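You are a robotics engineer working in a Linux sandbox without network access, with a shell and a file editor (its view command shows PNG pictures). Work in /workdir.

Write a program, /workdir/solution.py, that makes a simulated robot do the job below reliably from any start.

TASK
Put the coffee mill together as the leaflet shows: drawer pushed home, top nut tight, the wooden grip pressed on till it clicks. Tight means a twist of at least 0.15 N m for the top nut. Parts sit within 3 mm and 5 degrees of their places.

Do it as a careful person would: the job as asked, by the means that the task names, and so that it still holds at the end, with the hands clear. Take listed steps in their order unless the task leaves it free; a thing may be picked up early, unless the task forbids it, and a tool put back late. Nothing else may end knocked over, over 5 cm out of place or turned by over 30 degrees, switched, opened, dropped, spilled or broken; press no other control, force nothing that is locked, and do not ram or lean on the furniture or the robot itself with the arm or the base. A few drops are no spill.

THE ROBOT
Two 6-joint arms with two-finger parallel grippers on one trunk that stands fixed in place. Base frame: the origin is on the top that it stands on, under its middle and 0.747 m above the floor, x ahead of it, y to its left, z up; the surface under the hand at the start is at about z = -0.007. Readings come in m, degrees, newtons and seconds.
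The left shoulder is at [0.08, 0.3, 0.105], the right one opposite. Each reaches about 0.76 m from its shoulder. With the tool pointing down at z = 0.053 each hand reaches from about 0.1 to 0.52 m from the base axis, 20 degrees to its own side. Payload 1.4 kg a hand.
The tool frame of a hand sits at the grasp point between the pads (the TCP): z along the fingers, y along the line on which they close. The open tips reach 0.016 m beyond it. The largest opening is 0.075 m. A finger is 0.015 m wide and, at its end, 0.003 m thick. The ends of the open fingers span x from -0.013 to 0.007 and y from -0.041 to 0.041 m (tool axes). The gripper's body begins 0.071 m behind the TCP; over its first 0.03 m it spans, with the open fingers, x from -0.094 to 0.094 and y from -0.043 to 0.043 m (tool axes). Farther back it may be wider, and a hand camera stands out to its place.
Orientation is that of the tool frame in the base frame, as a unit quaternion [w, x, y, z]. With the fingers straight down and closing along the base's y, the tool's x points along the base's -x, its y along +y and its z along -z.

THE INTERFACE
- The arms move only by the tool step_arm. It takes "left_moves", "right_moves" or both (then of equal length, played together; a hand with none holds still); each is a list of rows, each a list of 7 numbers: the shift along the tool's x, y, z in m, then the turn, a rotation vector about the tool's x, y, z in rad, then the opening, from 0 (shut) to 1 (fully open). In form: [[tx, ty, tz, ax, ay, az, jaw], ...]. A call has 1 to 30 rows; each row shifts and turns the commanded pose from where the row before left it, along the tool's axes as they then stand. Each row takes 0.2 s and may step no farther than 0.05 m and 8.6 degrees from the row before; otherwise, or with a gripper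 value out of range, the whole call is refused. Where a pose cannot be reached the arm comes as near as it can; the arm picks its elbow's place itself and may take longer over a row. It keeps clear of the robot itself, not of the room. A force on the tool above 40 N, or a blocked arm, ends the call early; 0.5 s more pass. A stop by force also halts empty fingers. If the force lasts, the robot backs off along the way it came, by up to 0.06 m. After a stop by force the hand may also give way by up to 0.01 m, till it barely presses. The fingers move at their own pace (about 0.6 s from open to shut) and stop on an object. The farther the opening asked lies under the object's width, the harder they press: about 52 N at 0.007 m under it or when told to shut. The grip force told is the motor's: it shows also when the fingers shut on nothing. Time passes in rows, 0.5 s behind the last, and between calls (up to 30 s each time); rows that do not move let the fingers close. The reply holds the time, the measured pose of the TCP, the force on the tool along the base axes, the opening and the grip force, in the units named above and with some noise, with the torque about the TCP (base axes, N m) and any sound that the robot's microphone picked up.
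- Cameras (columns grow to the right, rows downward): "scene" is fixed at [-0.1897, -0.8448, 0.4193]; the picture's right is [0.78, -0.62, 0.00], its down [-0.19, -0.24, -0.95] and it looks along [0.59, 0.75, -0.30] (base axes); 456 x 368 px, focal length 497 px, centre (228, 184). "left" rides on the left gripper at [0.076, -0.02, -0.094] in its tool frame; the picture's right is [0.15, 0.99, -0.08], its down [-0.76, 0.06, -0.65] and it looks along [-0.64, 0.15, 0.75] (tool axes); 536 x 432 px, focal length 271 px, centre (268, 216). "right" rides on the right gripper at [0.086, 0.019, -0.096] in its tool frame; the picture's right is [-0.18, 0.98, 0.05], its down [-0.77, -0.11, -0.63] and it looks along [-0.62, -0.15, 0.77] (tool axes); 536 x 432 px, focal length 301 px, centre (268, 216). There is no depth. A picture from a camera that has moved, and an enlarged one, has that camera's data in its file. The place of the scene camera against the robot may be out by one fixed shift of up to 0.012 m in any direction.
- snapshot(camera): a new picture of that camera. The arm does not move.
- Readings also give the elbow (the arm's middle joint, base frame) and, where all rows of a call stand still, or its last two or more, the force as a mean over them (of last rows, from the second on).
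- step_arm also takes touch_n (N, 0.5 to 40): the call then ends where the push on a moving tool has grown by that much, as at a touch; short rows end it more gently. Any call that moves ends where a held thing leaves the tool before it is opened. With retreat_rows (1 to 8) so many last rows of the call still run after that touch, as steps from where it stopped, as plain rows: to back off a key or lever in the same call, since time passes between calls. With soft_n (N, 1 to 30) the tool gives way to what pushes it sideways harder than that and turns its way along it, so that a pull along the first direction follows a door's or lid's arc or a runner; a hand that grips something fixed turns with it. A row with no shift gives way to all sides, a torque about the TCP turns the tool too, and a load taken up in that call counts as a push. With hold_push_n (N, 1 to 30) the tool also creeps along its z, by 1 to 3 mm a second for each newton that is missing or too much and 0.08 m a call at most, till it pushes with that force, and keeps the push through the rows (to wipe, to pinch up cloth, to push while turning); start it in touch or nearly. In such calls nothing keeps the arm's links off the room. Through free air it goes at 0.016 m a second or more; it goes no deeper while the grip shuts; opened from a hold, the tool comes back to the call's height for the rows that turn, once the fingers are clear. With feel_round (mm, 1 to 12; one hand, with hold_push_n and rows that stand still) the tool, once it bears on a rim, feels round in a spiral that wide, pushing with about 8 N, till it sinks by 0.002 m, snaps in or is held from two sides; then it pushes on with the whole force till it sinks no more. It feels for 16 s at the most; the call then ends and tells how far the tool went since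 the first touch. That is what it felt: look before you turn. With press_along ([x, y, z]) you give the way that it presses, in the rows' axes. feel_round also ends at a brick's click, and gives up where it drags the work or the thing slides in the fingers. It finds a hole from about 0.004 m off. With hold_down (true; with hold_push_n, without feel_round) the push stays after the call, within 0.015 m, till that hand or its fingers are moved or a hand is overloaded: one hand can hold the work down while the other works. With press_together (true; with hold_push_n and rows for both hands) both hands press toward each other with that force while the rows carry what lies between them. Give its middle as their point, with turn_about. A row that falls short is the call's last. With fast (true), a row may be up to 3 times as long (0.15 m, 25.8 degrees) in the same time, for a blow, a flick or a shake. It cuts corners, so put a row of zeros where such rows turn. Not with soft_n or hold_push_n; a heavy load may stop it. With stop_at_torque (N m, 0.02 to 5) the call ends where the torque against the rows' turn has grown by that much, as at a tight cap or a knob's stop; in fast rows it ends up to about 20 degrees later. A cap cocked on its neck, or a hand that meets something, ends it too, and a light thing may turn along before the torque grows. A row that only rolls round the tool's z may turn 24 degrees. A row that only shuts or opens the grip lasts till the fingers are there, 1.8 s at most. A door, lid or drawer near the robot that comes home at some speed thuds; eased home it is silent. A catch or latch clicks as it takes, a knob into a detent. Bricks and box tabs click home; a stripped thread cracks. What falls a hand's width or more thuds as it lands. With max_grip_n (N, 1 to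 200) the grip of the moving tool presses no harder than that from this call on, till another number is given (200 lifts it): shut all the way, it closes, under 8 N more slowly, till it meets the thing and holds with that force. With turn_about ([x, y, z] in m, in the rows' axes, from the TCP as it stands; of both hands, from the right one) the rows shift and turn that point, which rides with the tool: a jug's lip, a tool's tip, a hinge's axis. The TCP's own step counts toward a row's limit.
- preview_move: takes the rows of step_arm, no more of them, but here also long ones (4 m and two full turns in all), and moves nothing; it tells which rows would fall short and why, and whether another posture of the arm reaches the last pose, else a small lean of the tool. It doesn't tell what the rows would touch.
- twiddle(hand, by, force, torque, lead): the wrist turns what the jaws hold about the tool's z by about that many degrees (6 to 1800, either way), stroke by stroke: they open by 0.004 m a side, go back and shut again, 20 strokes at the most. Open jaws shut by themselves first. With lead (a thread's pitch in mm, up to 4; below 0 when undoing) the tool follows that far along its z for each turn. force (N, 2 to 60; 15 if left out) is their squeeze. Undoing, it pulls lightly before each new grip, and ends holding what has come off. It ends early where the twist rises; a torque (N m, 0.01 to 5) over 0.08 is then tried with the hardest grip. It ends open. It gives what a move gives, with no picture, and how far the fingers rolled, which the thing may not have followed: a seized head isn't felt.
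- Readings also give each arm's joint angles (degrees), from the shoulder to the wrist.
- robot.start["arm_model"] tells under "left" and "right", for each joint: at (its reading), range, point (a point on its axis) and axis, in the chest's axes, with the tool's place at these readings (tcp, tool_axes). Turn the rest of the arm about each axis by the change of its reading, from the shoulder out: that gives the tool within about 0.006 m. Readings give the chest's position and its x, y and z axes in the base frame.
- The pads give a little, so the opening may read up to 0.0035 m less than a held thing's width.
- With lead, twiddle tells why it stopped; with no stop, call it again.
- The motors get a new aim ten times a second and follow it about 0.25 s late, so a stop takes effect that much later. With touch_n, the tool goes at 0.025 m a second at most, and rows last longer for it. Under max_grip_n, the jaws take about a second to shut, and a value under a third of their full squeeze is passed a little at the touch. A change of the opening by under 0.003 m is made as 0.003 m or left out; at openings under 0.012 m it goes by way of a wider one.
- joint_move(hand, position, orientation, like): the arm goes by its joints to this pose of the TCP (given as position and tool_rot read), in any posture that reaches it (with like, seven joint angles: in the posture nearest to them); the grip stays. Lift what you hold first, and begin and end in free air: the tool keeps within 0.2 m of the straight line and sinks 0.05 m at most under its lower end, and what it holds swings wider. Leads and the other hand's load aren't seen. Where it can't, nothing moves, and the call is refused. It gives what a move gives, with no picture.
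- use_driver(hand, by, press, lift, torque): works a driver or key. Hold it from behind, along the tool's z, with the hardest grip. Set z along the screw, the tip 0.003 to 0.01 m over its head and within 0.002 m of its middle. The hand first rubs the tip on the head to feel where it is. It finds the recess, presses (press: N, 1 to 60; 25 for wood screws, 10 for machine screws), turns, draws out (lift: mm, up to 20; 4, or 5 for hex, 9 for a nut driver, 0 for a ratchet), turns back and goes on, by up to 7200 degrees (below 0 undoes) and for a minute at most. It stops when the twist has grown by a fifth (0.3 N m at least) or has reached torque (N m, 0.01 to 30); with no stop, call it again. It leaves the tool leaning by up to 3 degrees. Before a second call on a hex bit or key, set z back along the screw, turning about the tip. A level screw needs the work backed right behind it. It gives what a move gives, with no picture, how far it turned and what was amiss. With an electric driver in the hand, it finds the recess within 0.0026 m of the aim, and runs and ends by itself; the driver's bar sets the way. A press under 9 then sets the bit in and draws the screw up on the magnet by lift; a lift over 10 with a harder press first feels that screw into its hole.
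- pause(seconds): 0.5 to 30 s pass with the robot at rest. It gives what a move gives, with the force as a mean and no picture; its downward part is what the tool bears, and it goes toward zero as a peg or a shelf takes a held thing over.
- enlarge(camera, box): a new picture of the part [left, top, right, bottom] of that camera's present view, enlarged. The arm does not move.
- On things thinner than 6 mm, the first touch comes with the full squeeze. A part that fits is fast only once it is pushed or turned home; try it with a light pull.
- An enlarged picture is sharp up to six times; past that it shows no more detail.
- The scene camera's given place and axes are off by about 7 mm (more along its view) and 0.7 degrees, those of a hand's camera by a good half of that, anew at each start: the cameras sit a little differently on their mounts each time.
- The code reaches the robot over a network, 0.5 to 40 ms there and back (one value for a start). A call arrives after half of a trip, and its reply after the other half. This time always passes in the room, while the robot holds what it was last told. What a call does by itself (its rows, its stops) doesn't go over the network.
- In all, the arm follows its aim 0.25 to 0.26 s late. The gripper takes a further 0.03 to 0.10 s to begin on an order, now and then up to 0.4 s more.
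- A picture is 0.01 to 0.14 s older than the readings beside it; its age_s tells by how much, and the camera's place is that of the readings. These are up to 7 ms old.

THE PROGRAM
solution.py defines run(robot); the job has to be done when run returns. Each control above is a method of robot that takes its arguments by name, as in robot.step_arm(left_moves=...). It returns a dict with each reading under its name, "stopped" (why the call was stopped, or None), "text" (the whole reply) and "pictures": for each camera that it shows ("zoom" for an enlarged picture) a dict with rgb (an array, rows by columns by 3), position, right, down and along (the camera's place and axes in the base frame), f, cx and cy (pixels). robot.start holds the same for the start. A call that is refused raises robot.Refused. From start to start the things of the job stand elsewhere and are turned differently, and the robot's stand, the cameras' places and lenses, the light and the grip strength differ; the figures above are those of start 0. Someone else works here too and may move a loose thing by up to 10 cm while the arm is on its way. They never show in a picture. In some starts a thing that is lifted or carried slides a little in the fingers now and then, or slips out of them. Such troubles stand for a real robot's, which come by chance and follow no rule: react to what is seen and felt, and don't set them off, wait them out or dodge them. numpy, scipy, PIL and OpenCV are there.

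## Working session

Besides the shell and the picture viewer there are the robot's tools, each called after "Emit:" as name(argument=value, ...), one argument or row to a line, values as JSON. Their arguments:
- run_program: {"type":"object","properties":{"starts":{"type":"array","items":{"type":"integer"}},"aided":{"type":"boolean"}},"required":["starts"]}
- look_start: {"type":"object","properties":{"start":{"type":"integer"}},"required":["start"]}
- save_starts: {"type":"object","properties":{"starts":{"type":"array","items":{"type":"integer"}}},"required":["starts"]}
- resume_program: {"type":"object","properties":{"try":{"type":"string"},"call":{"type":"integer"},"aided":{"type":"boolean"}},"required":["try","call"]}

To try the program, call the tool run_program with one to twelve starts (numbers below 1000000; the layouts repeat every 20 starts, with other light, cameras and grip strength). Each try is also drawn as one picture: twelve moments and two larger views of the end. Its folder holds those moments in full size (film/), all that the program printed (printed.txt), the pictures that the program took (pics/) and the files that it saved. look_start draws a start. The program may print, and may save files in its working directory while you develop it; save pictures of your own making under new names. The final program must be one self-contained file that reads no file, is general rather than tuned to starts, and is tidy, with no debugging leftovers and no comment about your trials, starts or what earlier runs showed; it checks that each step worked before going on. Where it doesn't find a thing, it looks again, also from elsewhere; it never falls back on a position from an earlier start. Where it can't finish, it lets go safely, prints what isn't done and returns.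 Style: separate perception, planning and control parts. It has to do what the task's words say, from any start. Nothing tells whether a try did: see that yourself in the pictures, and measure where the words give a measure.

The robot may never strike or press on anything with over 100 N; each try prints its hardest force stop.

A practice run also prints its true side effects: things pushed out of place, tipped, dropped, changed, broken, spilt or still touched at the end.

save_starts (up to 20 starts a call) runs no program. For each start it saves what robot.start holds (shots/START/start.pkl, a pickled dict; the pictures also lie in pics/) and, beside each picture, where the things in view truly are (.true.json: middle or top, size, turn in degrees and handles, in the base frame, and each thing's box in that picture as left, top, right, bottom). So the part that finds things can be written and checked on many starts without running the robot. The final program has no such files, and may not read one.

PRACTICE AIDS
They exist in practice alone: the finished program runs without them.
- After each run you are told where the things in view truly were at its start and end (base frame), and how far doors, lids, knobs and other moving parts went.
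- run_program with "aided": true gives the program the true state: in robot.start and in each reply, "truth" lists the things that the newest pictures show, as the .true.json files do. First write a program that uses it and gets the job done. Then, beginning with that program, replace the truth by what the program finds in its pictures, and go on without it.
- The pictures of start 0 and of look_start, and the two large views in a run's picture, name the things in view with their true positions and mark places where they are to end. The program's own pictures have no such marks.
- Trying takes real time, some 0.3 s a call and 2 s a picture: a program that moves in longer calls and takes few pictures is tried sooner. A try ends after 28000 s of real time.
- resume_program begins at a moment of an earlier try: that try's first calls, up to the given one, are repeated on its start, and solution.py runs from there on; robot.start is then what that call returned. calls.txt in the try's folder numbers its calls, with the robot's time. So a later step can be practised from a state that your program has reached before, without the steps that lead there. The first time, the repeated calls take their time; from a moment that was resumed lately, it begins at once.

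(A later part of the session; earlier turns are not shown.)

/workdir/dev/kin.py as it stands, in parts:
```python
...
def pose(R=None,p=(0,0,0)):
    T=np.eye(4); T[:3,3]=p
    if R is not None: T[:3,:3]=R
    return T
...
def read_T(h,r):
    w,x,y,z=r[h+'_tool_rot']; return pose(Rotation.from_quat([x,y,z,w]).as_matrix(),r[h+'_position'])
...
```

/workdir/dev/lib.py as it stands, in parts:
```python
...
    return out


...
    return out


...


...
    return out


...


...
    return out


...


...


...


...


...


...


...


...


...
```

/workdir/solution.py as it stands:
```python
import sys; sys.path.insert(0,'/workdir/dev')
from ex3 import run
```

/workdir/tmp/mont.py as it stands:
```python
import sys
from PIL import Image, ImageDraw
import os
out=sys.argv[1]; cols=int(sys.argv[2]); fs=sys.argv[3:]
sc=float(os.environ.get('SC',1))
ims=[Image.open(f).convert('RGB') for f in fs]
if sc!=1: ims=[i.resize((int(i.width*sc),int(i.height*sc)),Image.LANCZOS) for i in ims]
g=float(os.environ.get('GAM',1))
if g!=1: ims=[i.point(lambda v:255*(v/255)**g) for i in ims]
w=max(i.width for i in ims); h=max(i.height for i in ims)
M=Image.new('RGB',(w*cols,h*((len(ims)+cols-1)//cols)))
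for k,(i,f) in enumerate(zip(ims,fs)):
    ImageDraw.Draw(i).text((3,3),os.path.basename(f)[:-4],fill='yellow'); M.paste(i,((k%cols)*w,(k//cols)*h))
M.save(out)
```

View /workdir/tmp/m.png

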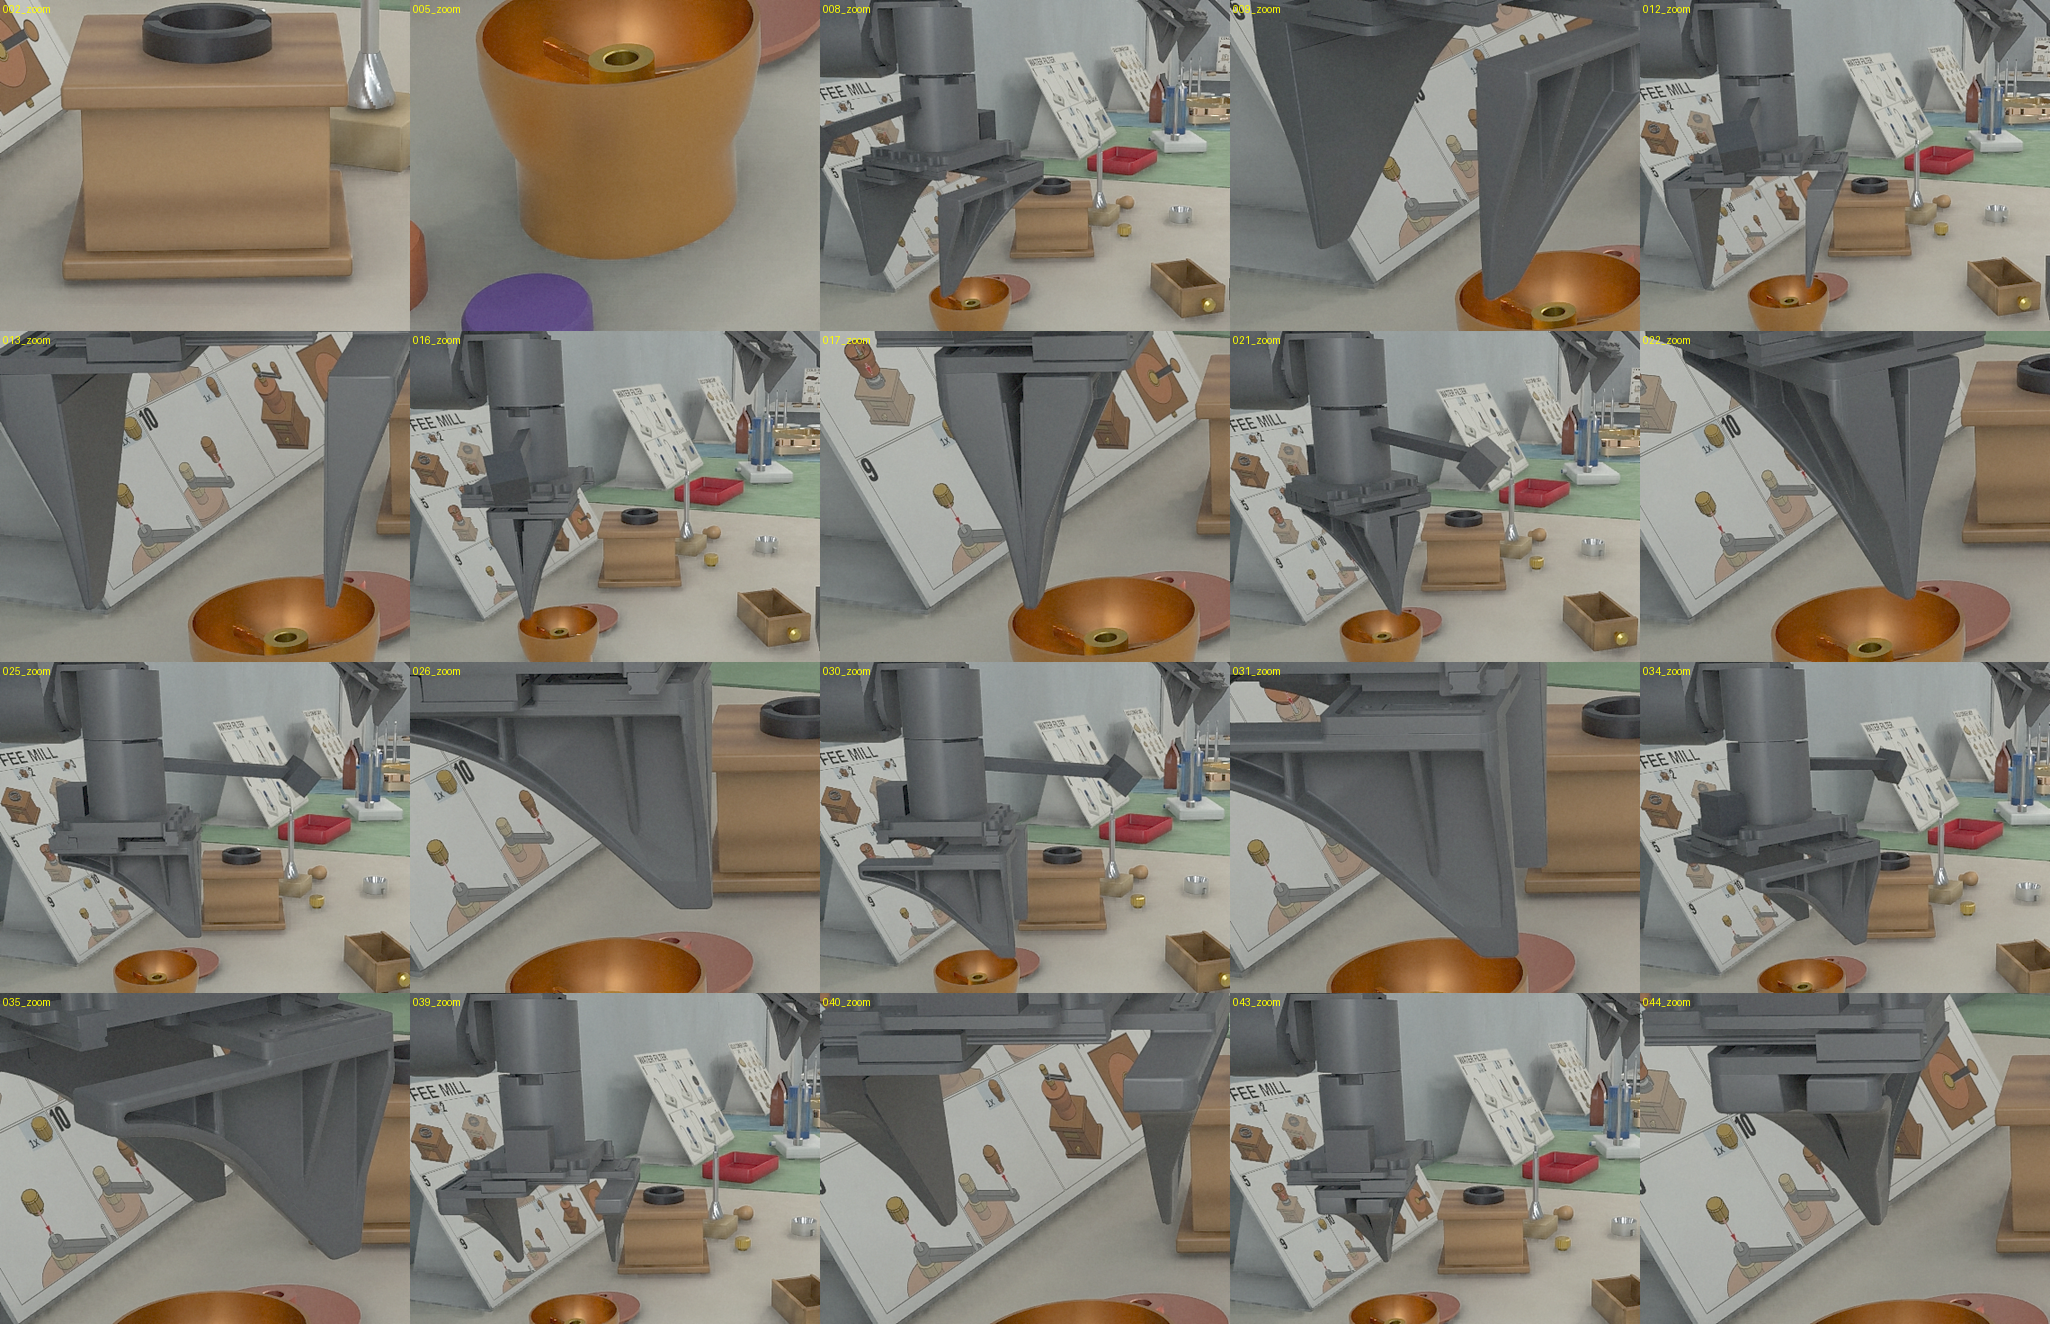

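```bash
cd /workdir; mkdir -p src
cat > src/10_geometry.py <<'E'
# ---------------------------------------------------------------------------
# Geometry and kinematics
# ---------------------------------------------------------------------------

DEG = np.pi / 180
MM = 1e-3
UP = np.array([0.0, 0.0, 1.0])
SIDES = {"left": 1.0, "right": -1.0}


def turn(axis, angle):
    """Homogeneous rotation(s) about the x (0), y (1) or z (2) axis."""
    angle = np.asarray(angle, float)
    out = np.zeros(angle.shape + (4, 4))
    i, j = (axis + 1) % 3, (axis + 2) % 3
    out[..., axis, axis] = out[..., 3, 3] = 1
    out[..., i, i] = out[..., j, j] = np.cos(angle)
    out[..., j, i] = np.sin(angle)
    out[..., i, j] = -out[..., j, i]
    return out


def shift(offset):
    """Homogeneous translation(s)."""
    offset = np.asarray(offset, float)
    out = np.broadcast_to(np.eye(4), offset.shape[:-1] + (4, 4)).copy()
    out[..., :3, 3] = offset
    return out


def lifted(pose, height):
    return shift(np.multiply.outer(height, UP)) @ pose


def inverse(pose):
    out = np.zeros_like(pose)
    out[..., :3, :3] = np.swapaxes(pose[..., :3, :3], -1, -2)
    out[..., :3, 3:] = -out[..., :3, :3] @ pose[..., :3, 3:]
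    out[..., 3, 3] = 1
    return out


def apply(pose, points):
    """Points (n, 3) or one point, carried by one pose or a stack of poses."""
    points = np.asarray(points, float)
    if points.ndim == 1:
        return pose[..., :3, :3] @ points + pose[..., :3, 3]
    return points @ np.swapaxes(pose[..., :3, :3], -1, -2) + pose[..., None, :3, 3]


def from_twist(twist):
    """Pose from a shift and a rotation vector."""
    out = shift(twist[:3])
    out[:3, :3] = cv2.Rodrigues(np.array(twist[3:6], float))[0]
    return out


def to_twist(pose):
    return np.r_[pose[:3, 3], Rotation.from_matrix(pose[:3, :3]).as_rotvec()]


def unit(vector):
    return vector / np.maximum(norm(vector, axis=-1, keepdims=True), 1e-12)


def wrap(angle, period=2 * np.pi):
    return (angle + period / 2) % period - period / 2


def heading(vector):
    return np.arctan2(vector[..., 1], vector[..., 0])


def lean(pose):
    """Angle between a pose's z axis and the vertical."""
    return np.arccos(np.clip(pose[..., 2, 2], -1, 1))


def aligned(pose, axis):
    """The pose turned the shortest way, about its origin, till its z axis is `axis`."""
    cross = np.cross(pose[:3, 2], axis)
    angle = np.arctan2(norm(cross), pose[:3, 2] @ axis)
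    out = pose.copy()
    out[:3, :3] = cv2.Rodrigues(unit(cross) * angle)[0] @ pose[:3, :3]
    return out


def between(start, end, count):
    """Poses along the straight way from start (left out) to end."""
    twist = to_twist(inverse(start) @ end)
    return np.array([start @ from_twist(twist * k / count) for k in range(1, count + 1)])


UPPER_ARM, FOREARM, FOREARM_BEND = 0.264, np.hypot(0.245, 0.06), np.arctan2(0.06, 0.245)
SHOULDER_OFFSET, WRIST_LINK = 0.02, 0.074
WRIST_TO_TCP = np.array([0.044, 0.0, 0.1663])
JOINT_MIN = np.array([-148, -88, 2, -88, -88, -118]) * DEG
JOINT_MAX = np.array([148, 118, 175, 88, 88, 118]) * DEG


def arm_base(side):
    return np.array([0.06, 0.3 * SIDES[side], 0.105])


def arm_points(side, q):
    """Shoulder, elbow, forearm end and wrist centre for joint angles (..., 6)."""
    pitch = np.stack([q[..., 1] * 0 + np.pi / 2, q[..., 1], q[..., 1] + q[..., 2] - FOREARM_BEND,
                      q[..., 1:4].sum(-1)], -1)
    lengths = np.array([SHOULDER_OFFSET, UPPER_ARM, FOREARM, WRIST_LINK])
    out, up = np.cumsum(lengths * np.sin(pitch), -1), np.cumsum(lengths * np.cos(pitch), -1)
    return arm_base(side) + np.stack([out * np.cos(q[..., :1]), out * np.sin(q[..., :1]), up], -1)


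def tool_pose(side, q):
    """Forward kinematics; both arms use the same joint senses here."""
    return (shift(arm_points(side, q)[..., 3, :]) @ turn(2, q[..., 0]) @ turn(1, q[..., 1:4].sum(-1))
            @ turn(0, q[..., 4]) @ turn(2, q[..., 5]) @ shift(WRIST_TO_TCP))


def joints_for(side, pose):
    """Inverse kinematics, elbow up; NaN where the pose is out of reach."""
    wrist = apply(pose, -WRIST_TO_TCP) - arm_base(side)
    yaw = heading(wrist)
    local = turn(2, -yaw) @ pose
    pitch = np.arctan2(local[..., 0, 2], local[..., 2, 2]) % (2 * np.pi)
    out = np.hypot(wrist[..., 0], wrist[..., 1]) - SHOULDER_OFFSET - WRIST_LINK * np.sin(pitch)
    up = wrist[..., 2] - WRIST_LINK * np.cos(pitch)
    cosine = (out ** 2 + up ** 2 - UPPER_ARM ** 2 - FOREARM ** 2) / (2 * UPPER_ARM * FOREARM)
    bend = np.arccos(np.where(np.abs(cosine) < 0.985, cosine, np.nan))
    shoulder = np.arctan2(out, up) - np.arctan2(FOREARM * np.sin(bend), UPPER_ARM + FOREARM * cosine)
    elbow = bend + FOREARM_BEND
    return np.stack([yaw, shoulder, elbow, pitch - shoulder - elbow,
                     -np.arcsin(np.clip(local[..., 1, 2], -1, 1)),
                     np.arctan2(local[..., 1, 0], local[..., 1, 1])], -1)


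def jacobian(side, q, point):
    """Velocity of a point that rides on the tool, and the tool's spin, per joint (base axes)."""
    shoulder, elbow, forearm, wrist = arm_points(side, q)
    frame = turn(2, q[0]) @ turn(1, q[1:4].sum())
    axes = np.array([UP, frame[:3, 1], frame[:3, 1], frame[:3, 1], frame[:3, 0],
                     (frame @ turn(0, q[4]))[:3, 2]])
    origins = np.array([arm_base(side), shoulder, elbow, forearm, wrist, wrist])
    return np.vstack([np.cross(axes, point - origins).T, axes.T])


def gravity_torques(side, q):
    """Rough torque that the arm's own weight puts on each joint."""
    points = arm_points(side, q)
    middles = (points[1:] + points[:-1]) / 2
    hand = apply(tool_pose(side, q), [-0.04, 0, -0.11])
    torques = np.zeros(6)
    for last, (point, mass) in enumerate(zip([*middles, points[3], hand], [1.2, 0.9, 0.45, 0.35, 0.7]), 2):
        torques[:last] -= 9.81 * mass * jacobian(side, q, point)[2, :last]
    return torques
E
cat > src/00_head.py <<'E'
"""Assembles the coffee mill with two soft arms and their hand cameras."""

import itertools
from dataclasses import dataclass, field

import cv2
import numpy as np
from numpy.linalg import norm
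from scipy import ndimage, sparse
from scipy.sparse.csgraph import connected_components
from scipy.spatial import ConvexHull
from scipy.spatial.transform import Rotation
E
cat > build.py <<'E'
"""build.py -> dev/lib.py (with #DBG lines); build.py final -> solution.py without them."""
import glob,sys,re
text='\n\n'.join(open(f).read().rstrip('\n')+'\n' for f in sorted(glob.glob('/workdir/src/*.py')))
open('/workdir/dev/lib.py','w').write(text+'\n\ndef dbg(*a,**k): pass\n\n\ndef dbg_fit(*a,**k): pass\n\n\ndef dbg_state(*a,**k): pass\n')
if sys.argv[1:]==['final']:
    open('/workdir/solution.py','w').write(''.join(l for l in text.splitlines(True) if '#DBG' not in l))
E
python3 build.py; cat > tmp/sv.py <<'E'
import sys; sys.path.insert(0,'dev')
from lib import *
np.set_printoptions(precision=2,suppress=True,linewidth=200)
rng=np.random.default_rng(0); h='left'
al=unit(np.array([-.645,.13,.755])); ri=unit(np.array([.15,.99,-.04])); ri=unit(ri-al*(ri@al))
X=shift([.08,-.016,-.095]); X[:3,:3]=np.c_[ri,np.cross(al,ri),al]
Q=np.round(rng.uniform([-75,-40,30,10,-65,-110],[85,45,130,80,65,110],(200000,6))/5)*5*DEG
T=tool_pose(h,Q); pts=apply(T,[[0,0,.016],[.1,0,-.095],[-.095,.05,-.05],[-.095,-.05,-.05],[0,.05,-.07],[0,-.05,-.07],[-.044,0,-.2]])
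ap=arm_points(h,Q)
ok=(pts[...,2].min(1)>0.2)&((pts[...,0]-0.35*pts[...,2]).max(1)<0.37)&(pts[...,1].min(1)>0.06)&(pts[...,0].min(1)>0.09)&(pts[...,1].max(1)<0.62)
# clear of own upper arm/forearm
def seg(p,a,b):
    d=b-a; t=np.clip(((p-a[:,None])*d[:,None]).sum(-1)/(d*d).sum(-1)[:,None],0,1); return norm(p-a[:,None]-t[...,None]*d[:,None],axis=-1).min(1)
ok&=(seg(pts,ap[:,0],ap[:,1])>0.1)&(seg(pts[:,:2],ap[:,1],ap[:,2])>0.09)
C=T@X; ok&=C[:,2,2]<-0.3
Q,C=Q[ok][:3000],C[ok][:3000]; print(len(Q))
def vis(C,P):
    c=apply(inverse(C),P); u=c[...,:2]/c[...,2:]*290
    return (c[...,2]>0.05)&(abs(u[...,0])<255)&(u[...,1]>-205)&(u[...,1]<130)&~((u[...,1]>-25)&(abs(u[...,0])<25+0.6*(u[...,1]+25))),c
G=np.array([[x,y,0] for x in np.arange(-.04,.69,.04) for y in np.arange(-.66,.67,.04)])
mirror=np.array([np.argmin(norm(G-g*[1,-1,1],axis=1)) for g in G])
v,c=vis(C,G); d=norm(c,axis=-1); qual=v*(C[:,2,3][:,None]/d)**2*np.minimum(1,(0.42/d)**2)
L=np.array([[0.49+0.5*z,y,z] for y in np.linspace(-.17,.17,5) for z in (0.03,.12,.2)]+[[.35,.4,.01],[.3,.1,.02],[.3,-.2,.02]])
vl,cl=vis(C,L)
def campar(q,C):
    J=jacobian(h,q,C[:3,3]); R=C[:3,:3].T; return np.c_[np.r_[R@J[:3],R@J[3:]],np.eye(6)]
INF=[]
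for q,Ck,m,c in zip(Q,C,vl,cl):
    A=campar(q,Ck); H=np.zeros((12+3*len(L)+6,)*2)
    for k in np.where(m)[0]:
        p=c[k]; Jc=np.array([[1,0,-p[0]/p[2]],[0,1,-p[1]/p[2]]])/p[2]*270/(0.25 if k<15 else .6)
        Jp=np.c_[-Jc,np.cross(Jc,p)]; row=np.zeros((2,len(H))); row[:,:12]=Jp@A; row[:,12+3*k:15+3*k]=Jc@Ck[:3,:3].T; row[:,-6:]=Jp@A[:,:6]; H+=row.T@row
    H[-6:,-6:]+=np.eye(6)/(0.07*DEG)**2; INF.append(H[:-6,:-6]-H[:-6,-6:]@np.linalg.solve(H[-6:,-6:],H[-6:,:-6]))
INF=np.array(INF)
H=np.diag(1/np.r_[0.1*DEG,[1.5*DEG]*5,[.004]*3,[.4*DEG]*3,[1]*(3*len(L))]**2)
W=[]
for p,pit,yaw in [([.33,0,.2],155,-45),([.33,0,.1],155,-45),([.3,.2,0],175,40),([.45,.3,0],170,-60),([.2,.1,0],175,-50)]:
    Tt=shift(p)@turn(2,yaw*DEG)@turn(1,pit*DEG); J=jacobian(h,joints_for(h,Tt),np.array(p)); W.append(np.c_[J*[[1]]*np.r_[1,1,1,.2,.2,.2][:,None],np.zeros((6,6))])
W=np.vstack(W)*1000
cov=np.zeros(len(G)); S=[]
def cost(H,cov):
    Cv=np.linalg.inv(H)[...,:12,:12]; e=np.sqrt(np.einsum('ij,...jk,ik->...',W,Cv,W)/5); return e,np.exp(-(cov+cov[...,mirror])*1.2).mean(-1)
for rnd in range(32):
    if len(S)==16: i=S.pop(0); H=H-INF[i]; cov=cov-qual[i]
    e,u=cost(H+INF,cov+qual); pen=np.array([0.05*np.sum(norm(Q[S]-q,axis=1)<0.5) if S else 0 for q in Q]); i=np.argmin(np.log(e)*0.5+np.log(u)*0.6+pen); S.append(i); H=H+INF[i]; cov=cov+qual[i]
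print(cost(H,cov)); print((cov+cov[mirror]).reshape(-1,34)[::2,17::2])
q=np.array([0,25,75,80,0,0])*DEG; best=None
for t in range(300):
    o=list(rng.permutation(S)); ln=lambda o:np.abs(np.diff(np.r_[[q],Q[o]],axis=0)).max(1).sum()
    imp=True
    while imp:
        imp=False
        for a in range(16):
            for b in range(a+2,17):
                n=o[:a]+o[a:b][::-1]+o[b:]
                if ln(n)<ln(o)-1e-9: o=n; imp=True
    if best is None or ln(o)<ln(best): best=o
    if t>20: break
print(ln(best)/DEG); print(np.round(Q[best]/DEG).astype(int).tolist()); print(vl[best].sum(1))
P=np.r_[[q],Q[best]]
for a,b in zip(P,P[1:]):
    qq=np.linspace(a,b,20); p=apply(tool_pose(h,qq),[[0,0,.016],[.1,0,-.095],[-.095,.05,-.05],[-.095,-.05,-.05],[0,.05,-.07],[0,-.05,-.07],[-.044,0,-.2]]); ap=arm_points(h,qq)
    print(np.array([p[...,2].min(),(p[...,0]-.35*p[...,2]).max(),p[...,1].min(),p[...,0].min(),seg(p,ap[:,0],ap[:,1]).min()]))
E
time python3 tmp/sv.py
```

```text
3000
(np.float64(2.1907687463232706), np.float64(0.041527297135975985))
[[2.17 2.09 1.57 0.67 0.56 1.66 1.72 1.55 0.94]
 [4.57 4.47 3.23 1.83 1.64 2.18 2.74 2.01 1.6 ]
 [5.4  5.27 4.03 2.84 3.37 3.47 4.06 3.06 2.43]
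 [5.29 5.41 4.39 4.47 5.47 3.9  4.11 3.01 2.37]
 [5.22 3.35 3.42 3.9  5.92 4.67 4.41 3.67 4.14]
 [3.98 3.15 3.73 4.22 3.34 4.69 3.34 4.95 3.81]
 [3.08 4.69 4.42 4.28 3.9  4.62 3.76 3.32 3.87]
 [5.04 4.09 4.89 3.61 4.21 3.99 3.91 3.01 2.44]
 [3.81 3.72 3.6  3.4  3.8  3.61 2.9  2.22 1.89]
 [2.82 2.47 2.44 2.   2.43 2.14 2.   1.37 1.12]]
689.9999999999999
[[60, -15, 95, 75, 10, -65], [70, -30, 90, 70, 5, -100], [40, -35, 105, 75, -5, -110], [35, -10, 95, 80, 35, -95], [70, -15, 105, 75, 50, -90], [50, 15, 70, 75, 45, -105], [40, -5, 45, 75, 60, -105], [5, 5, 80, 80, 65, -105], [-15, -15, 85, 75, 50, -100], [-25, -25, 100, 80, 15, -105], [-25, -35, 110, 75, 50, -100], [5, -10, 105, 80, 60, -85], [35, -25, 110, 80, -50, 100], [5, -10, 105, 75, -40, 105], [-20, 0, 100, 65, -60, 105], [-50, -20, 95, 80, -50, 100]]
[ 0  0  1  1  2  3 11 16 13  6  9 11  0  0  1 15]
[0.1  0.43 0.25 0.14 0.15]
[0.23 0.18 0.38 0.09 0.22]
[0.26 0.18 0.34 0.09 0.19]
[0.24 0.27 0.31 0.14 0.19]
[0.23 0.27 0.31 0.11 0.21]
[0.23 0.34 0.43 0.11 0.21]
[0.25 0.34 0.27 0.16 0.25]
[0.28 0.33 0.15 0.16 0.24]
[0.28 0.33 0.07 0.2  0.24]
[0.25 0.21 0.07 0.17 0.19]
[0.25 0.19 0.07 0.1  0.19]
[0.22 0.28 0.07 0.1  0.19]
[0.16 0.28 0.14 0.09 0.09]
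[0.21 0.28 0.3  0.11 0.17]
[0.21 0.34 0.17 0.25 0.2 ]
[0.21 0.34 0.13 0.15 0.22]
real	0m17.279s
user	0m14.910s
sys	0m1.450s
```

```bash
cd /workdir; sed -i 's/len(S)==16/len(S)==20/; s/range(32)/range(50)/; s/np.log(e)\*0.5+np.log(u)\*0.6/np.log(e)*1.6+np.log(u)*0.5/; s/for a in range(16)/for a in range(20)/; s/range(a+2,17)/range(a+2,21)/; s/q=np.array(\[0,25,75,80,0,0\])/q=np.array([0,0,80,75,0,0])/' tmp/sv.py; python3 tmp/sv.py
```

```text
3000
(np.float64(1.8530219710982117), np.float64(0.028249919954896858))
[[1.9  1.81 1.88 1.01 0.97 1.62 1.65 1.42 0.91]
 [3.81 4.35 3.53 1.97 2.11 3.62 2.93 2.52 1.98]
 [5.7  5.12 3.25 3.73 3.31 5.93 4.91 3.67 3.3 ]
 [6.41 4.76 6.14 5.62 5.21 4.75 4.41 3.72 2.91]
 [5.9  5.28 5.03 6.56 6.37 4.47 4.52 3.75 4.07]
 [5.43 5.12 6.35 5.74 6.49 4.34 3.78 3.65 3.69]
 [5.87 4.84 6.07 6.3  4.92 5.56 3.83 3.62 3.8 ]
 [5.68 5.12 6.43 5.35 5.42 4.9  3.35 3.29 2.74]
 [4.26 4.01 4.   3.44 3.57 3.62 2.45 2.16 2.49]
 [3.   2.66 2.75 2.46 2.51 2.35 2.24 1.92 1.59]]
849.9999999999998
[[40, -25, 100, 80, 15, 80], [35, -25, 110, 80, -50, 100], [5, -10, 105, 75, -40, 105], [5, -30, 115, 75, -60, 100], [-50, -20, 65, 80, -30, 105], [-70, -20, 115, 75, -60, 75], [60, -15, 95, 75, 10, -65], [50, -20, 75, 80, -5, -105], [45, -35, 110, 75, -5, -110], [55, -30, 105, 80, 20, -90], [40, -10, 95, 75, 40, -95], [50, 15, 70, 75, 45, -105], [40, -5, 45, 75, 60, -105], [-10, 10, 75, 80, 50, -100], [-5, -15, 90, 80, 60, -100], [-25, -35, 110, 75, 50, -100], [-25, -25, 100, 80, 15, -105], [15, -35, 120, 80, 30, -105], [50, -35, 125, 65, 60, -90], [45, 0, 100, 40, 50, -100]]
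[11  0  0  0 16 16  0  0  0  1  2  3 11 12 15  9  6  2  5  2]
[0.22 0.33 0.25 0.12 0.16]
[0.22 0.19 0.34 0.1  0.17]
[0.21 0.28 0.3  0.11 0.17]
[0.21 0.28 0.28 0.16 0.18]
[0.24 0.2  0.11 0.11 0.18]
[0.2  0.2  0.07 0.1  0.19]
[0.18 0.27 0.08 0.1  0.11]
[0.23 0.18 0.38 0.14 0.22]
[0.23 0.18 0.36 0.12 0.18]
[0.23 0.18 0.33 0.12 0.18]
[0.25 0.28 0.33 0.12 0.19]
[0.25 0.34 0.33 0.22 0.23]
[0.25 0.34 0.27 0.16 0.25]
[0.26 0.34 0.07 0.16 0.25]
[0.26 0.34 0.07 0.22 0.23]
[0.26 0.22 0.07 0.1  0.19]
[0.25 0.19 0.07 0.1  0.19]
[0.2  0.2  0.07 0.16 0.12]
[0.2  0.22 0.19 0.13 0.12]
[0.2  0.35 0.3  0.13 0.17]
```

```bash
cd /workdir; cat > dev/ex4.py <<'E'
import pickle,sys
from lib import *
from kin import read_T,read_q
SURVEY=np.array([[0,0,80,75,0,0],[40, -25, 100, 80, 15, 80], [35, -25, 110, 80, -50, 100], [5, -10, 105, 75, -40, 105], [5, -30, 115, 75, -60, 100], [-50, -20, 65, 80, -30, 105], [-65, -20, 110, 75, -60, 75], [-25,-10,95,45,0,0],[60, -15, 95, 75, 10, -65], [50, -20, 75, 80, -5, -105], [45, -35, 110, 75, -5, -110], [55, -30, 105, 80, 20, -90], [40, -10, 95, 75, 40, -95], [50, 15, 70, 75, 45, -105], [40, -5, 45, 75, 60, -105], [-5, 10, 75, 80, 50, -100], [-5, -15, 90, 80, 60, -100], [-20, -35, 110, 75, 50, -100], [-25, -25, 100, 80, 15, -105], [15, -35, 120, 80, 30, -105], [50, -35, 125, 65, 60, -90], [45, 0, 100, 40, 50, -100]])*DEG
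def run(robot):
    log=[('start',{},robot.start)]
    def call(n,tag=None,**k):
        r=getattr(robot,n)(**k); r['tag']=tag; log.append((n,k,r)); return r
    st=robot.start
    cmd={h:read_T(h,st) for h in SIDES}
    def goq(qs,jaw=0,tag=None,rest=1):
        n=1
        while True:
            s=np.linspace(0,1,n+1); s=s*s*(3-2*s); R={}
            for h,q in qs.items():
                q0=joints_for(h,cmd[h]); Ts=tool_pose(h,q0+(q-q0)*s[:,None])
                R[h]=[[*to_twist(inverse(A)@B),jaw] for A,B in zip(Ts,Ts[1:])]+[[0,0,0,0,0,0,jaw]]*rest
            a=np.concatenate(list(R.values()))
            if norm(a[:,:3],axis=1).max()<0.049 and norm(a[:,3:6],axis=1).max()<8.5*DEG: break
            n+=1
        for i in range(0,n+rest,30):
            r=call('step_arm',tag,**{h+'_moves':[[float(x) for x in w] for w in R[h][i:i+30]] for h in qs})
            if r['stopped'] or 'reach' in r['text']: print(r['stopped'],[l for l in r['text'].split('\n') if 'reach' in l])
        for h in qs: cmd[h]=tool_pose(h,qs[h])
        return r
    goq({h:joints_for(h,lifted(cmd[h],0.035)@turn(1,-4*DEG)) for h in SIDES},jaw=1,rest=0)
    for k,q in enumerate(SURVEY):
        goq({'left':q,'right':q*[-1,1,1,1,-1,-1]},jaw=int(k<2),tag='survey')
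        for h in SIDES: call('snapshot','survey',camera=h)
    pickle.dump(log,open('log.pkl','wb'))
E
sed -i 's/ex3/ex4/' solution.py; df -h /workdir | tail -1
```

```text
/dev/vda        252G  1.7G   80G   3% /
```

Emit:
run_program(
  starts=[6,8,13,16,1,9],
  aided=true,
)

```text
start 6: the program ran to its end; ended at 56 s after 67 calls; force stops 0; side effects: none; picture: runs/009_start6/film.png
truly, at the start (base frame, m): mill body middle [0.405, -0.061, 0.05], turned 104.0 degrees; mill drawer middle [0.291, 0.072, 0.016], turned 104.0 degrees; burr shaft middle [0.437, -0.176, 0.074], turned -90.0 degrees; ring burr middle [0.29, -0.121, 0.009], turned 105.0 degrees; copper hopper middle [0.425, 0.227, 0.029], turned 52.0 degrees; hopper lid middle [0.427, 0.08, 0.01], turned -22.0 degrees; thrust collar middle [0.228, -0.128, 0.004], turned -95.0 degrees; crank middle [0.354, -0.302, 0.013], turned -141.0 degrees; top nut middle [0.199, -0.227, 0.008], turned 174.0 degrees; crank grip middle [0.128, -0.162, 0.011], turned -174.0 degrees; tube cap middle [0.397, 0.321, 0.007], turned -55.0 degrees; tube cap middle [0.301, 0.371, 0.007], turned -130.0 degrees; burr holder middle [0.437, -0.176, 0.011], turned -82.0 degrees; tube cap middle [0.394, 0.44, 0.007], turned -88.0 degrees; tube cap middle [0.329, 0.438, 0.007], turned -88.0 degrees; tube cap middle [0.469, 0.464, 0.007], turned -58.0 degrees
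truly, at the end (base frame, m): mill body middle [0.405, -0.061, 0.05], turned 104.0 degrees; mill drawer middle [0.291, 0.072, 0.016], turned 104.0 degrees; burr shaft middle [0.437, -0.176, 0.074], turned -90.0 degrees; ring burr middle [0.29, -0.121, 0.009], turned 105.0 degrees; copper hopper middle [0.425, 0.227, 0.029], turned 52.0 degrees; hopper lid middle [0.427, 0.08, 0.01], turned -22.0 degrees; thrust collar middle [0.228, -0.128, 0.004], turned -95.0 degrees; crank middle [0.354, -0.302, 0.013], turned -141.0 degrees; top nut middle [0.199, -0.227, 0.008], turned 174.0 degrees; crank grip middle [0.128, -0.162, 0.011], turned -174.0 degrees; tube cap middle [0.469, 0.464, 0.007], turned -58.0 degrees; tube cap middle [0.394, 0.44, 0.007], turned -88.0 degrees; tube cap middle [0.329, 0.438, 0.007], turned -88.0 degrees; tube cap middle [0.397, 0.321, 0.007], turned -55.0 degrees; tube cap middle [0.301, 0.371, 0.007], turned -130.0 degrees; leaflet middle [0.609, 0.624, 0.123], turned -87.0 degrees

start 8: the program ran to its end; ended at 57 s after 67 calls; force stops 0; side effects: none; picture: runs/009_start8/film.png
truly, at the start (base frame, m): mill body middle [0.237, -0.314, 0.049], turned -89.0 degrees; mill drawer middle [0.194, 0.008, 0.015], turned 127.0 degrees; burr shaft middle [0.381, -0.353, 0.073], turned 108.0 degrees; ring burr middle [0.323, -0.55, 0.008], turned 47.0 degrees; copper hopper middle [0.378, -0.025, 0.028], turned 158.0 degrees; hopper lid middle [0.301, -0.133, 0.008], turned -150.0 degrees; thrust collar middle [0.397, -0.263, 0.002], turned -60.0 degrees; crank middle [0.082, -0.582, 0.011], turned 143.0 degrees; top nut middle [0.18, -0.481, 0.006], turned 48.0 degrees; crank grip middle [0.393, -0.434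, 0.009], turned -117.0 degrees; burr holder middle [0.381, -0.353, 0.009], turned -94.0 degrees; tube cap middle [0.345, 0.197, 0.006], turned -87.0 degrees; tube cap middle [0.407, 0.181, 0.006], turned -114.0 degrees; leaflet middle [0.567, -0.243, 0.139], turned -89.0 degrees; leaflet middle [0.554, 0.388, 0.139], turned -87.0 degrees; dose stand middle [0.302, 0.41, 0.018], turned -75.0 degrees
truly, at the end (base frame, m): mill body middle [0.237, -0.314, 0.049], turned -89.0 degrees; mill drawer middle [0.194, 0.008, 0.015], turned 127.0 degrees; burr shaft middle [0.381, -0.353, 0.073], turned 108.0 degrees; ring burr middle [0.323, -0.55, 0.008], turned 47.0 degrees; copper hopper middle [0.378, -0.025, 0.028], turned 158.0 degrees; hopper lid middle [0.301, -0.133, 0.008], turned -150.0 degrees; thrust collar middle [0.397, -0.263, 0.002], turned -60.0 degrees; crank middle [0.082, -0.582, 0.011], turned 143.0 degrees; top nut middle [0.18, -0.481, 0.006], turned 48.0 degrees; crank grip middle [0.393, -0.434, 0.009], turned -117.0 degrees; leaflet middle [0.554, 0.388, 0.139], turned -87.0 degrees; dose stand middle [0.302, 0.41, 0.018], turned -75.0 degrees; grinder brush middle [0.429, 0.648, 0.059], turned -87.0 degrees; bean tube middle [0.373, 0.646, 0.056], turned -87.0 degrees; burr holder middle [0.381, -0.353, 0.009], turned -94.0 degrees; leaflet middle [0.567, -0.243, 0.139], turned -89.0 degrees

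start 13: the program ran to its end; ended at 56 s after 67 calls; force stops 0; side effects: none; picture: runs/009_start13/film.png
truly, at the start (base frame, m): mill body middle [0.425, -0.062, 0.042], turned 22.0 degrees; mill drawer middle [0.187, 0.066, 0.008], turned -143.0 degrees; burr shaft middle [0.396, -0.202, 0.066], turned 97.0 degrees; ring burr middle [0.26, -0.251, 0.001], turned 138.0 degrees; copper hopper middle [0.386, 0.25, 0.021], turned -112.0 degrees; hopper lid middle [0.423, 0.128, 0.002], turned -89.0 degrees; thrust collar middle [0.468, -0.23, -0.004], turned -72.0 degrees; crank middle [0.509, -0.321, 0.005], turned -75.0 degrees; top nut middle [0.331, -0.14, 0.0], turned 98.0 degrees; crank grip middle [0.373, -0.287, 0.003], turned -26.0 degrees; tube cap middle [0.431, 0.322, -0.001], turned -46.0 degrees; tube cap middle [0.368, 0.334, -0.001], turned -55.0 degrees; burr holder middle [0.396, -0.202, 0.003], turned -93.0 degrees; tube cap middle [0.501, 0.369, -0.001], turned -82.0 degrees; tube cap middle [0.267, 0.305, -0.001], turned -135.0 degrees; tube cap middle [0.443, 0.438, -0.001], turned -81.0 degrees
truly, at the end (base frame, m): mill body middle [0.425, -0.062, 0.042], turned 22.0 degrees; mill drawer middle [0.187, 0.066, 0.008], turned -143.0 degrees; burr shaft middle [0.396, -0.202, 0.066], turned 97.0 degrees; ring burr middle [0.26, -0.251, 0.001], turned 138.0 degrees; copper hopper middle [0.386, 0.25, 0.021], turned -112.0 degrees; hopper lid middle [0.423, 0.128, 0.002], turned -89.0 degrees; thrust collar middle [0.468, -0.23, -0.004], turned -72.0 degrees; crank middle [0.509, -0.321, 0.005], turned -75.0 degrees; top nut middle [0.331, -0.14, 0.0], turned 98.0 degrees; crank grip middle [0.373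, -0.287, 0.003], turned -26.0 degrees; tube cap middle [0.443, 0.438, -0.001], turned -81.0 degrees; tube cap middle [0.341, 0.444, -0.001], turned -75.0 degrees; tube cap middle [0.501, 0.369, -0.001], turned -82.0 degrees; tube cap middle [0.431, 0.322, -0.001], turned -46.0 degrees; tube cap middle [0.368, 0.334, -0.001], turned -55.0 degrees; leaflet middle [0.604, 0.613, 0.12], turned -84.0 degrees

start 16: the program ran to its end; ended at 55 s after 67 calls; force stops 0; side effects: none; picture: runs/009_start16/film.png
truly, at the start (base frame, m): mill body middle [0.365, 0.199, 0.047], turned 83.0 degrees; mill drawer middle [0.188, 0.179, 0.013], turned 0.0 degrees; burr shaft middle [0.406, 0.034, 0.072], turned -75.0 degrees; ring burr middle [0.328, 0.019, 0.006], turned -151.0 degrees; copper hopper middle [0.211, 0.361, 0.026], turned -69.0 degrees; hopper lid middle [0.369, 0.324, 0.007], turned -161.0 degrees; thrust collar middle [0.382, -0.123, 0.001], turned -64.0 degrees; crank middle [0.351, -0.225, 0.009], turned 172.0 degrees; top nut middle [0.204, 0.082, 0.005], turned -16.0 degrees; crank grip middle [0.314, -0.102, 0.008], turned -81.0 degrees; scrap tray middle [0.451, -0.458, 0.014], turned -125.0 degrees; tube cap middle [0.389, 0.495, 0.004], turned -80.0 degrees; leaflet middle [0.575, 0.068, 0.119], turned -86.0 degrees; water filter middle [0.282, -0.687, 0.094], turned -30.0 degrees; filter housing middle [0.33, -0.725, 0.097], turned -30.0 degrees
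truly, at the end (base frame, m): mill body middle [0.365, 0.199, 0.047], turned 83.0 degrees; mill drawer middle [0.188, 0.179, 0.013], turned 0.0 degrees; burr shaft middle [0.406, 0.034, 0.072], turned -75.0 degrees; ring burr middle [0.328, 0.019, 0.006], turned -151.0 degrees; copper hopper middle [0.211, 0.361, 0.026], turned -69.0 degrees; hopper lid middle [0.369, 0.324, 0.007], turned -161.0 degrees; thrust collar middle [0.382, -0.123, 0.001], turned -64.0 degrees; crank middle [0.351, -0.225, 0.009], turned 172.0 degrees; top nut middle [0.204, 0.082, 0.005], turned -16.0 degrees; crank grip middle [0.314, -0.102, 0.008], turned -81.0 degrees; tube cap middle [0.389, 0.495, 0.004], turned -80.0 degrees; scrap tray middle [0.451, -0.458, 0.014], turned -125.0 degrees; tube cap middle [0.308, 0.493, 0.004], turned -102.0 degrees; filter housing middle [0.33, -0.725, 0.097], turned -30.0 degrees; stained cartridge middle [0.33, -0.725, 0.084], turned -30.0 degrees; water filter middle [0.282, -0.687, 0.094], turned -30.0 degrees

start 1: the program ran to its end; ended at 56 s after 67 calls; force stops 0; side effects: none; picture: runs/009_start1/film.png
truly, at the start (base frame, m): mill body middle [0.352, -0.072, 0.045], turned -78.0 degrees; mill drawer middle [0.251, 0.114, 0.011], turned -87.0 degrees; burr shaft middle [0.389, -0.215, 0.069], turned 3.0 degrees; ring burr middle [0.106, -0.149, 0.004], turned -110.0 degrees; copper hopper middle [0.337, 0.21, 0.024], turned -70.0 degrees; hopper lid middle [0.413, 0.081, 0.005], turned 14.0 degrees; thrust collar middle [0.005, -0.119, -0.001], turned -20.0 degrees; crank middle [0.236, -0.159, 0.007], turned -72.0 degrees; top nut middle [0.186, -0.22, 0.003], turned 55.0 degrees; crank grip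 middle [0.185, 0.004, 0.006], turned 96.0 degrees; tube cap middle [0.388, 0.284, 0.002], turned -71.0 degrees; tube cap middle [0.33, 0.313, 0.002], turned -128.0 degrees; tube cap middle [0.467, 0.314, 0.002], turned -84.0 degrees; burr holder middle [0.389, -0.215, 0.006], turned -116.0 degrees; tube cap middle [0.391, 0.402, 0.002], turned -96.0 degrees; tube cap middle [0.323, 0.422, 0.002], turned -99.0 degrees
truly, at the end (base frame, m): mill body middle [0.352, -0.072, 0.045], turned -78.0 degrees; mill drawer middle [0.251, 0.114, 0.011], turned -87.0 degrees; burr shaft middle [0.389, -0.215, 0.069], turned 3.0 degrees; ring burr middle [0.106, -0.149, 0.004], turned -110.0 degrees; copper hopper middle [0.337, 0.21, 0.024], turned -70.0 degrees; hopper lid middle [0.413, 0.081, 0.005], turned 14.0 degrees; thrust collar middle [0.005, -0.119, -0.001], turned -20.0 degrees; crank middle [0.236, -0.159, 0.007], turned -72.0 degrees; top nut middle [0.186, -0.22, 0.003], turned 55.0 degrees; crank grip middle [0.185, 0.004, 0.006], turned 96.0 degrees; tube cap middle [0.391, 0.402, 0.002], turned -96.0 degrees; tube cap middle [0.323, 0.422, 0.002], turned -99.0 degrees; leaflet middle [0.624, 0.55, 0.123], turned -97.0 degrees; tube cap middle [0.467, 0.314, 0.002], turned -84.0 degrees; tube cap middle [0.33, 0.313, 0.002], turned -128.0 degrees; tube cap middle [0.388, 0.284, 0.002], turned -71.0 degrees

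start 9: the program ran to its end; ended at 56 s after 67 calls; force stops 0; side effects: none; picture: runs/009_start9/film.png
truly, at the start (base frame, m): mill body middle [0.401, 0.08, 0.053], turned -85.0 degrees; mill drawer middle [0.467, 0.376, 0.018], turned 150.0 degrees; burr shaft middle [0.341, -0.17, 0.078], turned -139.0 degrees; ring burr middle [0.379, -0.357, 0.01], turned -163.0 degrees; copper hopper middle [0.326, 0.242, 0.031], turned 99.0 degrees; hopper lid middle [0.148, 0.062, 0.011], turned 112.0 degrees; thrust collar middle [0.165, -0.197, 0.005], turned -177.0 degrees; crank middle [0.309, -0.084, 0.014], turned 33.0 degrees; top nut middle [0.218, -0.184, 0.009], turned -152.0 degrees; crank grip middle [0.49, -0.27, 0.012], turned 14.0 degrees; tube cap middle [0.378, 0.408, 0.008], turned -94.0 degrees; burr holder middle [0.341, -0.17, 0.012], turned -98.0 degrees; tube cap middle [0.281, 0.417, 0.008], turned -150.0 degrees; tube cap middle [0.346, 0.502, 0.008], turned -127.0 degrees; tube cap middle [0.469, 0.505, 0.008], turned -47.0 degrees; tube cap middle [0.403, 0.526, 0.008], turned -118.0 degrees
truly, at the end (base frame, m): mill body middle [0.401, 0.08, 0.053], turned -85.0 degrees; mill drawer middle [0.467, 0.376, 0.018], turned 150.0 degrees; burr shaft middle [0.341, -0.17, 0.078], turned -139.0 degrees; ring burr middle [0.379, -0.357, 0.01], turned -163.0 degrees; copper hopper middle [0.326, 0.242, 0.031], turned 99.0 degrees; hopper lid middle [0.148, 0.062, 0.011], turned 112.0 degrees; thrust collar middle [0.165, -0.197, 0.005], turned -177.0 degrees; crank middle [0.309, -0.084, 0.014], turned 33.0 degrees; top nut middle [0.218, -0.184, 0.009], turned -152.0 degrees; crank grip middle [0.49,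 -0.27, 0.012], turned 14.0 degrees; tube cap middle [0.469, 0.505, 0.008], turned -47.0 degrees; tube cap middle [0.378, 0.408, 0.008], turned -94.0 degrees; tube cap middle [0.403, 0.526, 0.008], turned -118.0 degrees; tube cap middle [0.346, 0.502, 0.008], turned -127.0 degrees; tube cap middle [0.281, 0.417, 0.008], turned -150.0 degrees; scrap tray middle [0.374, -0.58, 0.016], turned -81.0 degrees
```

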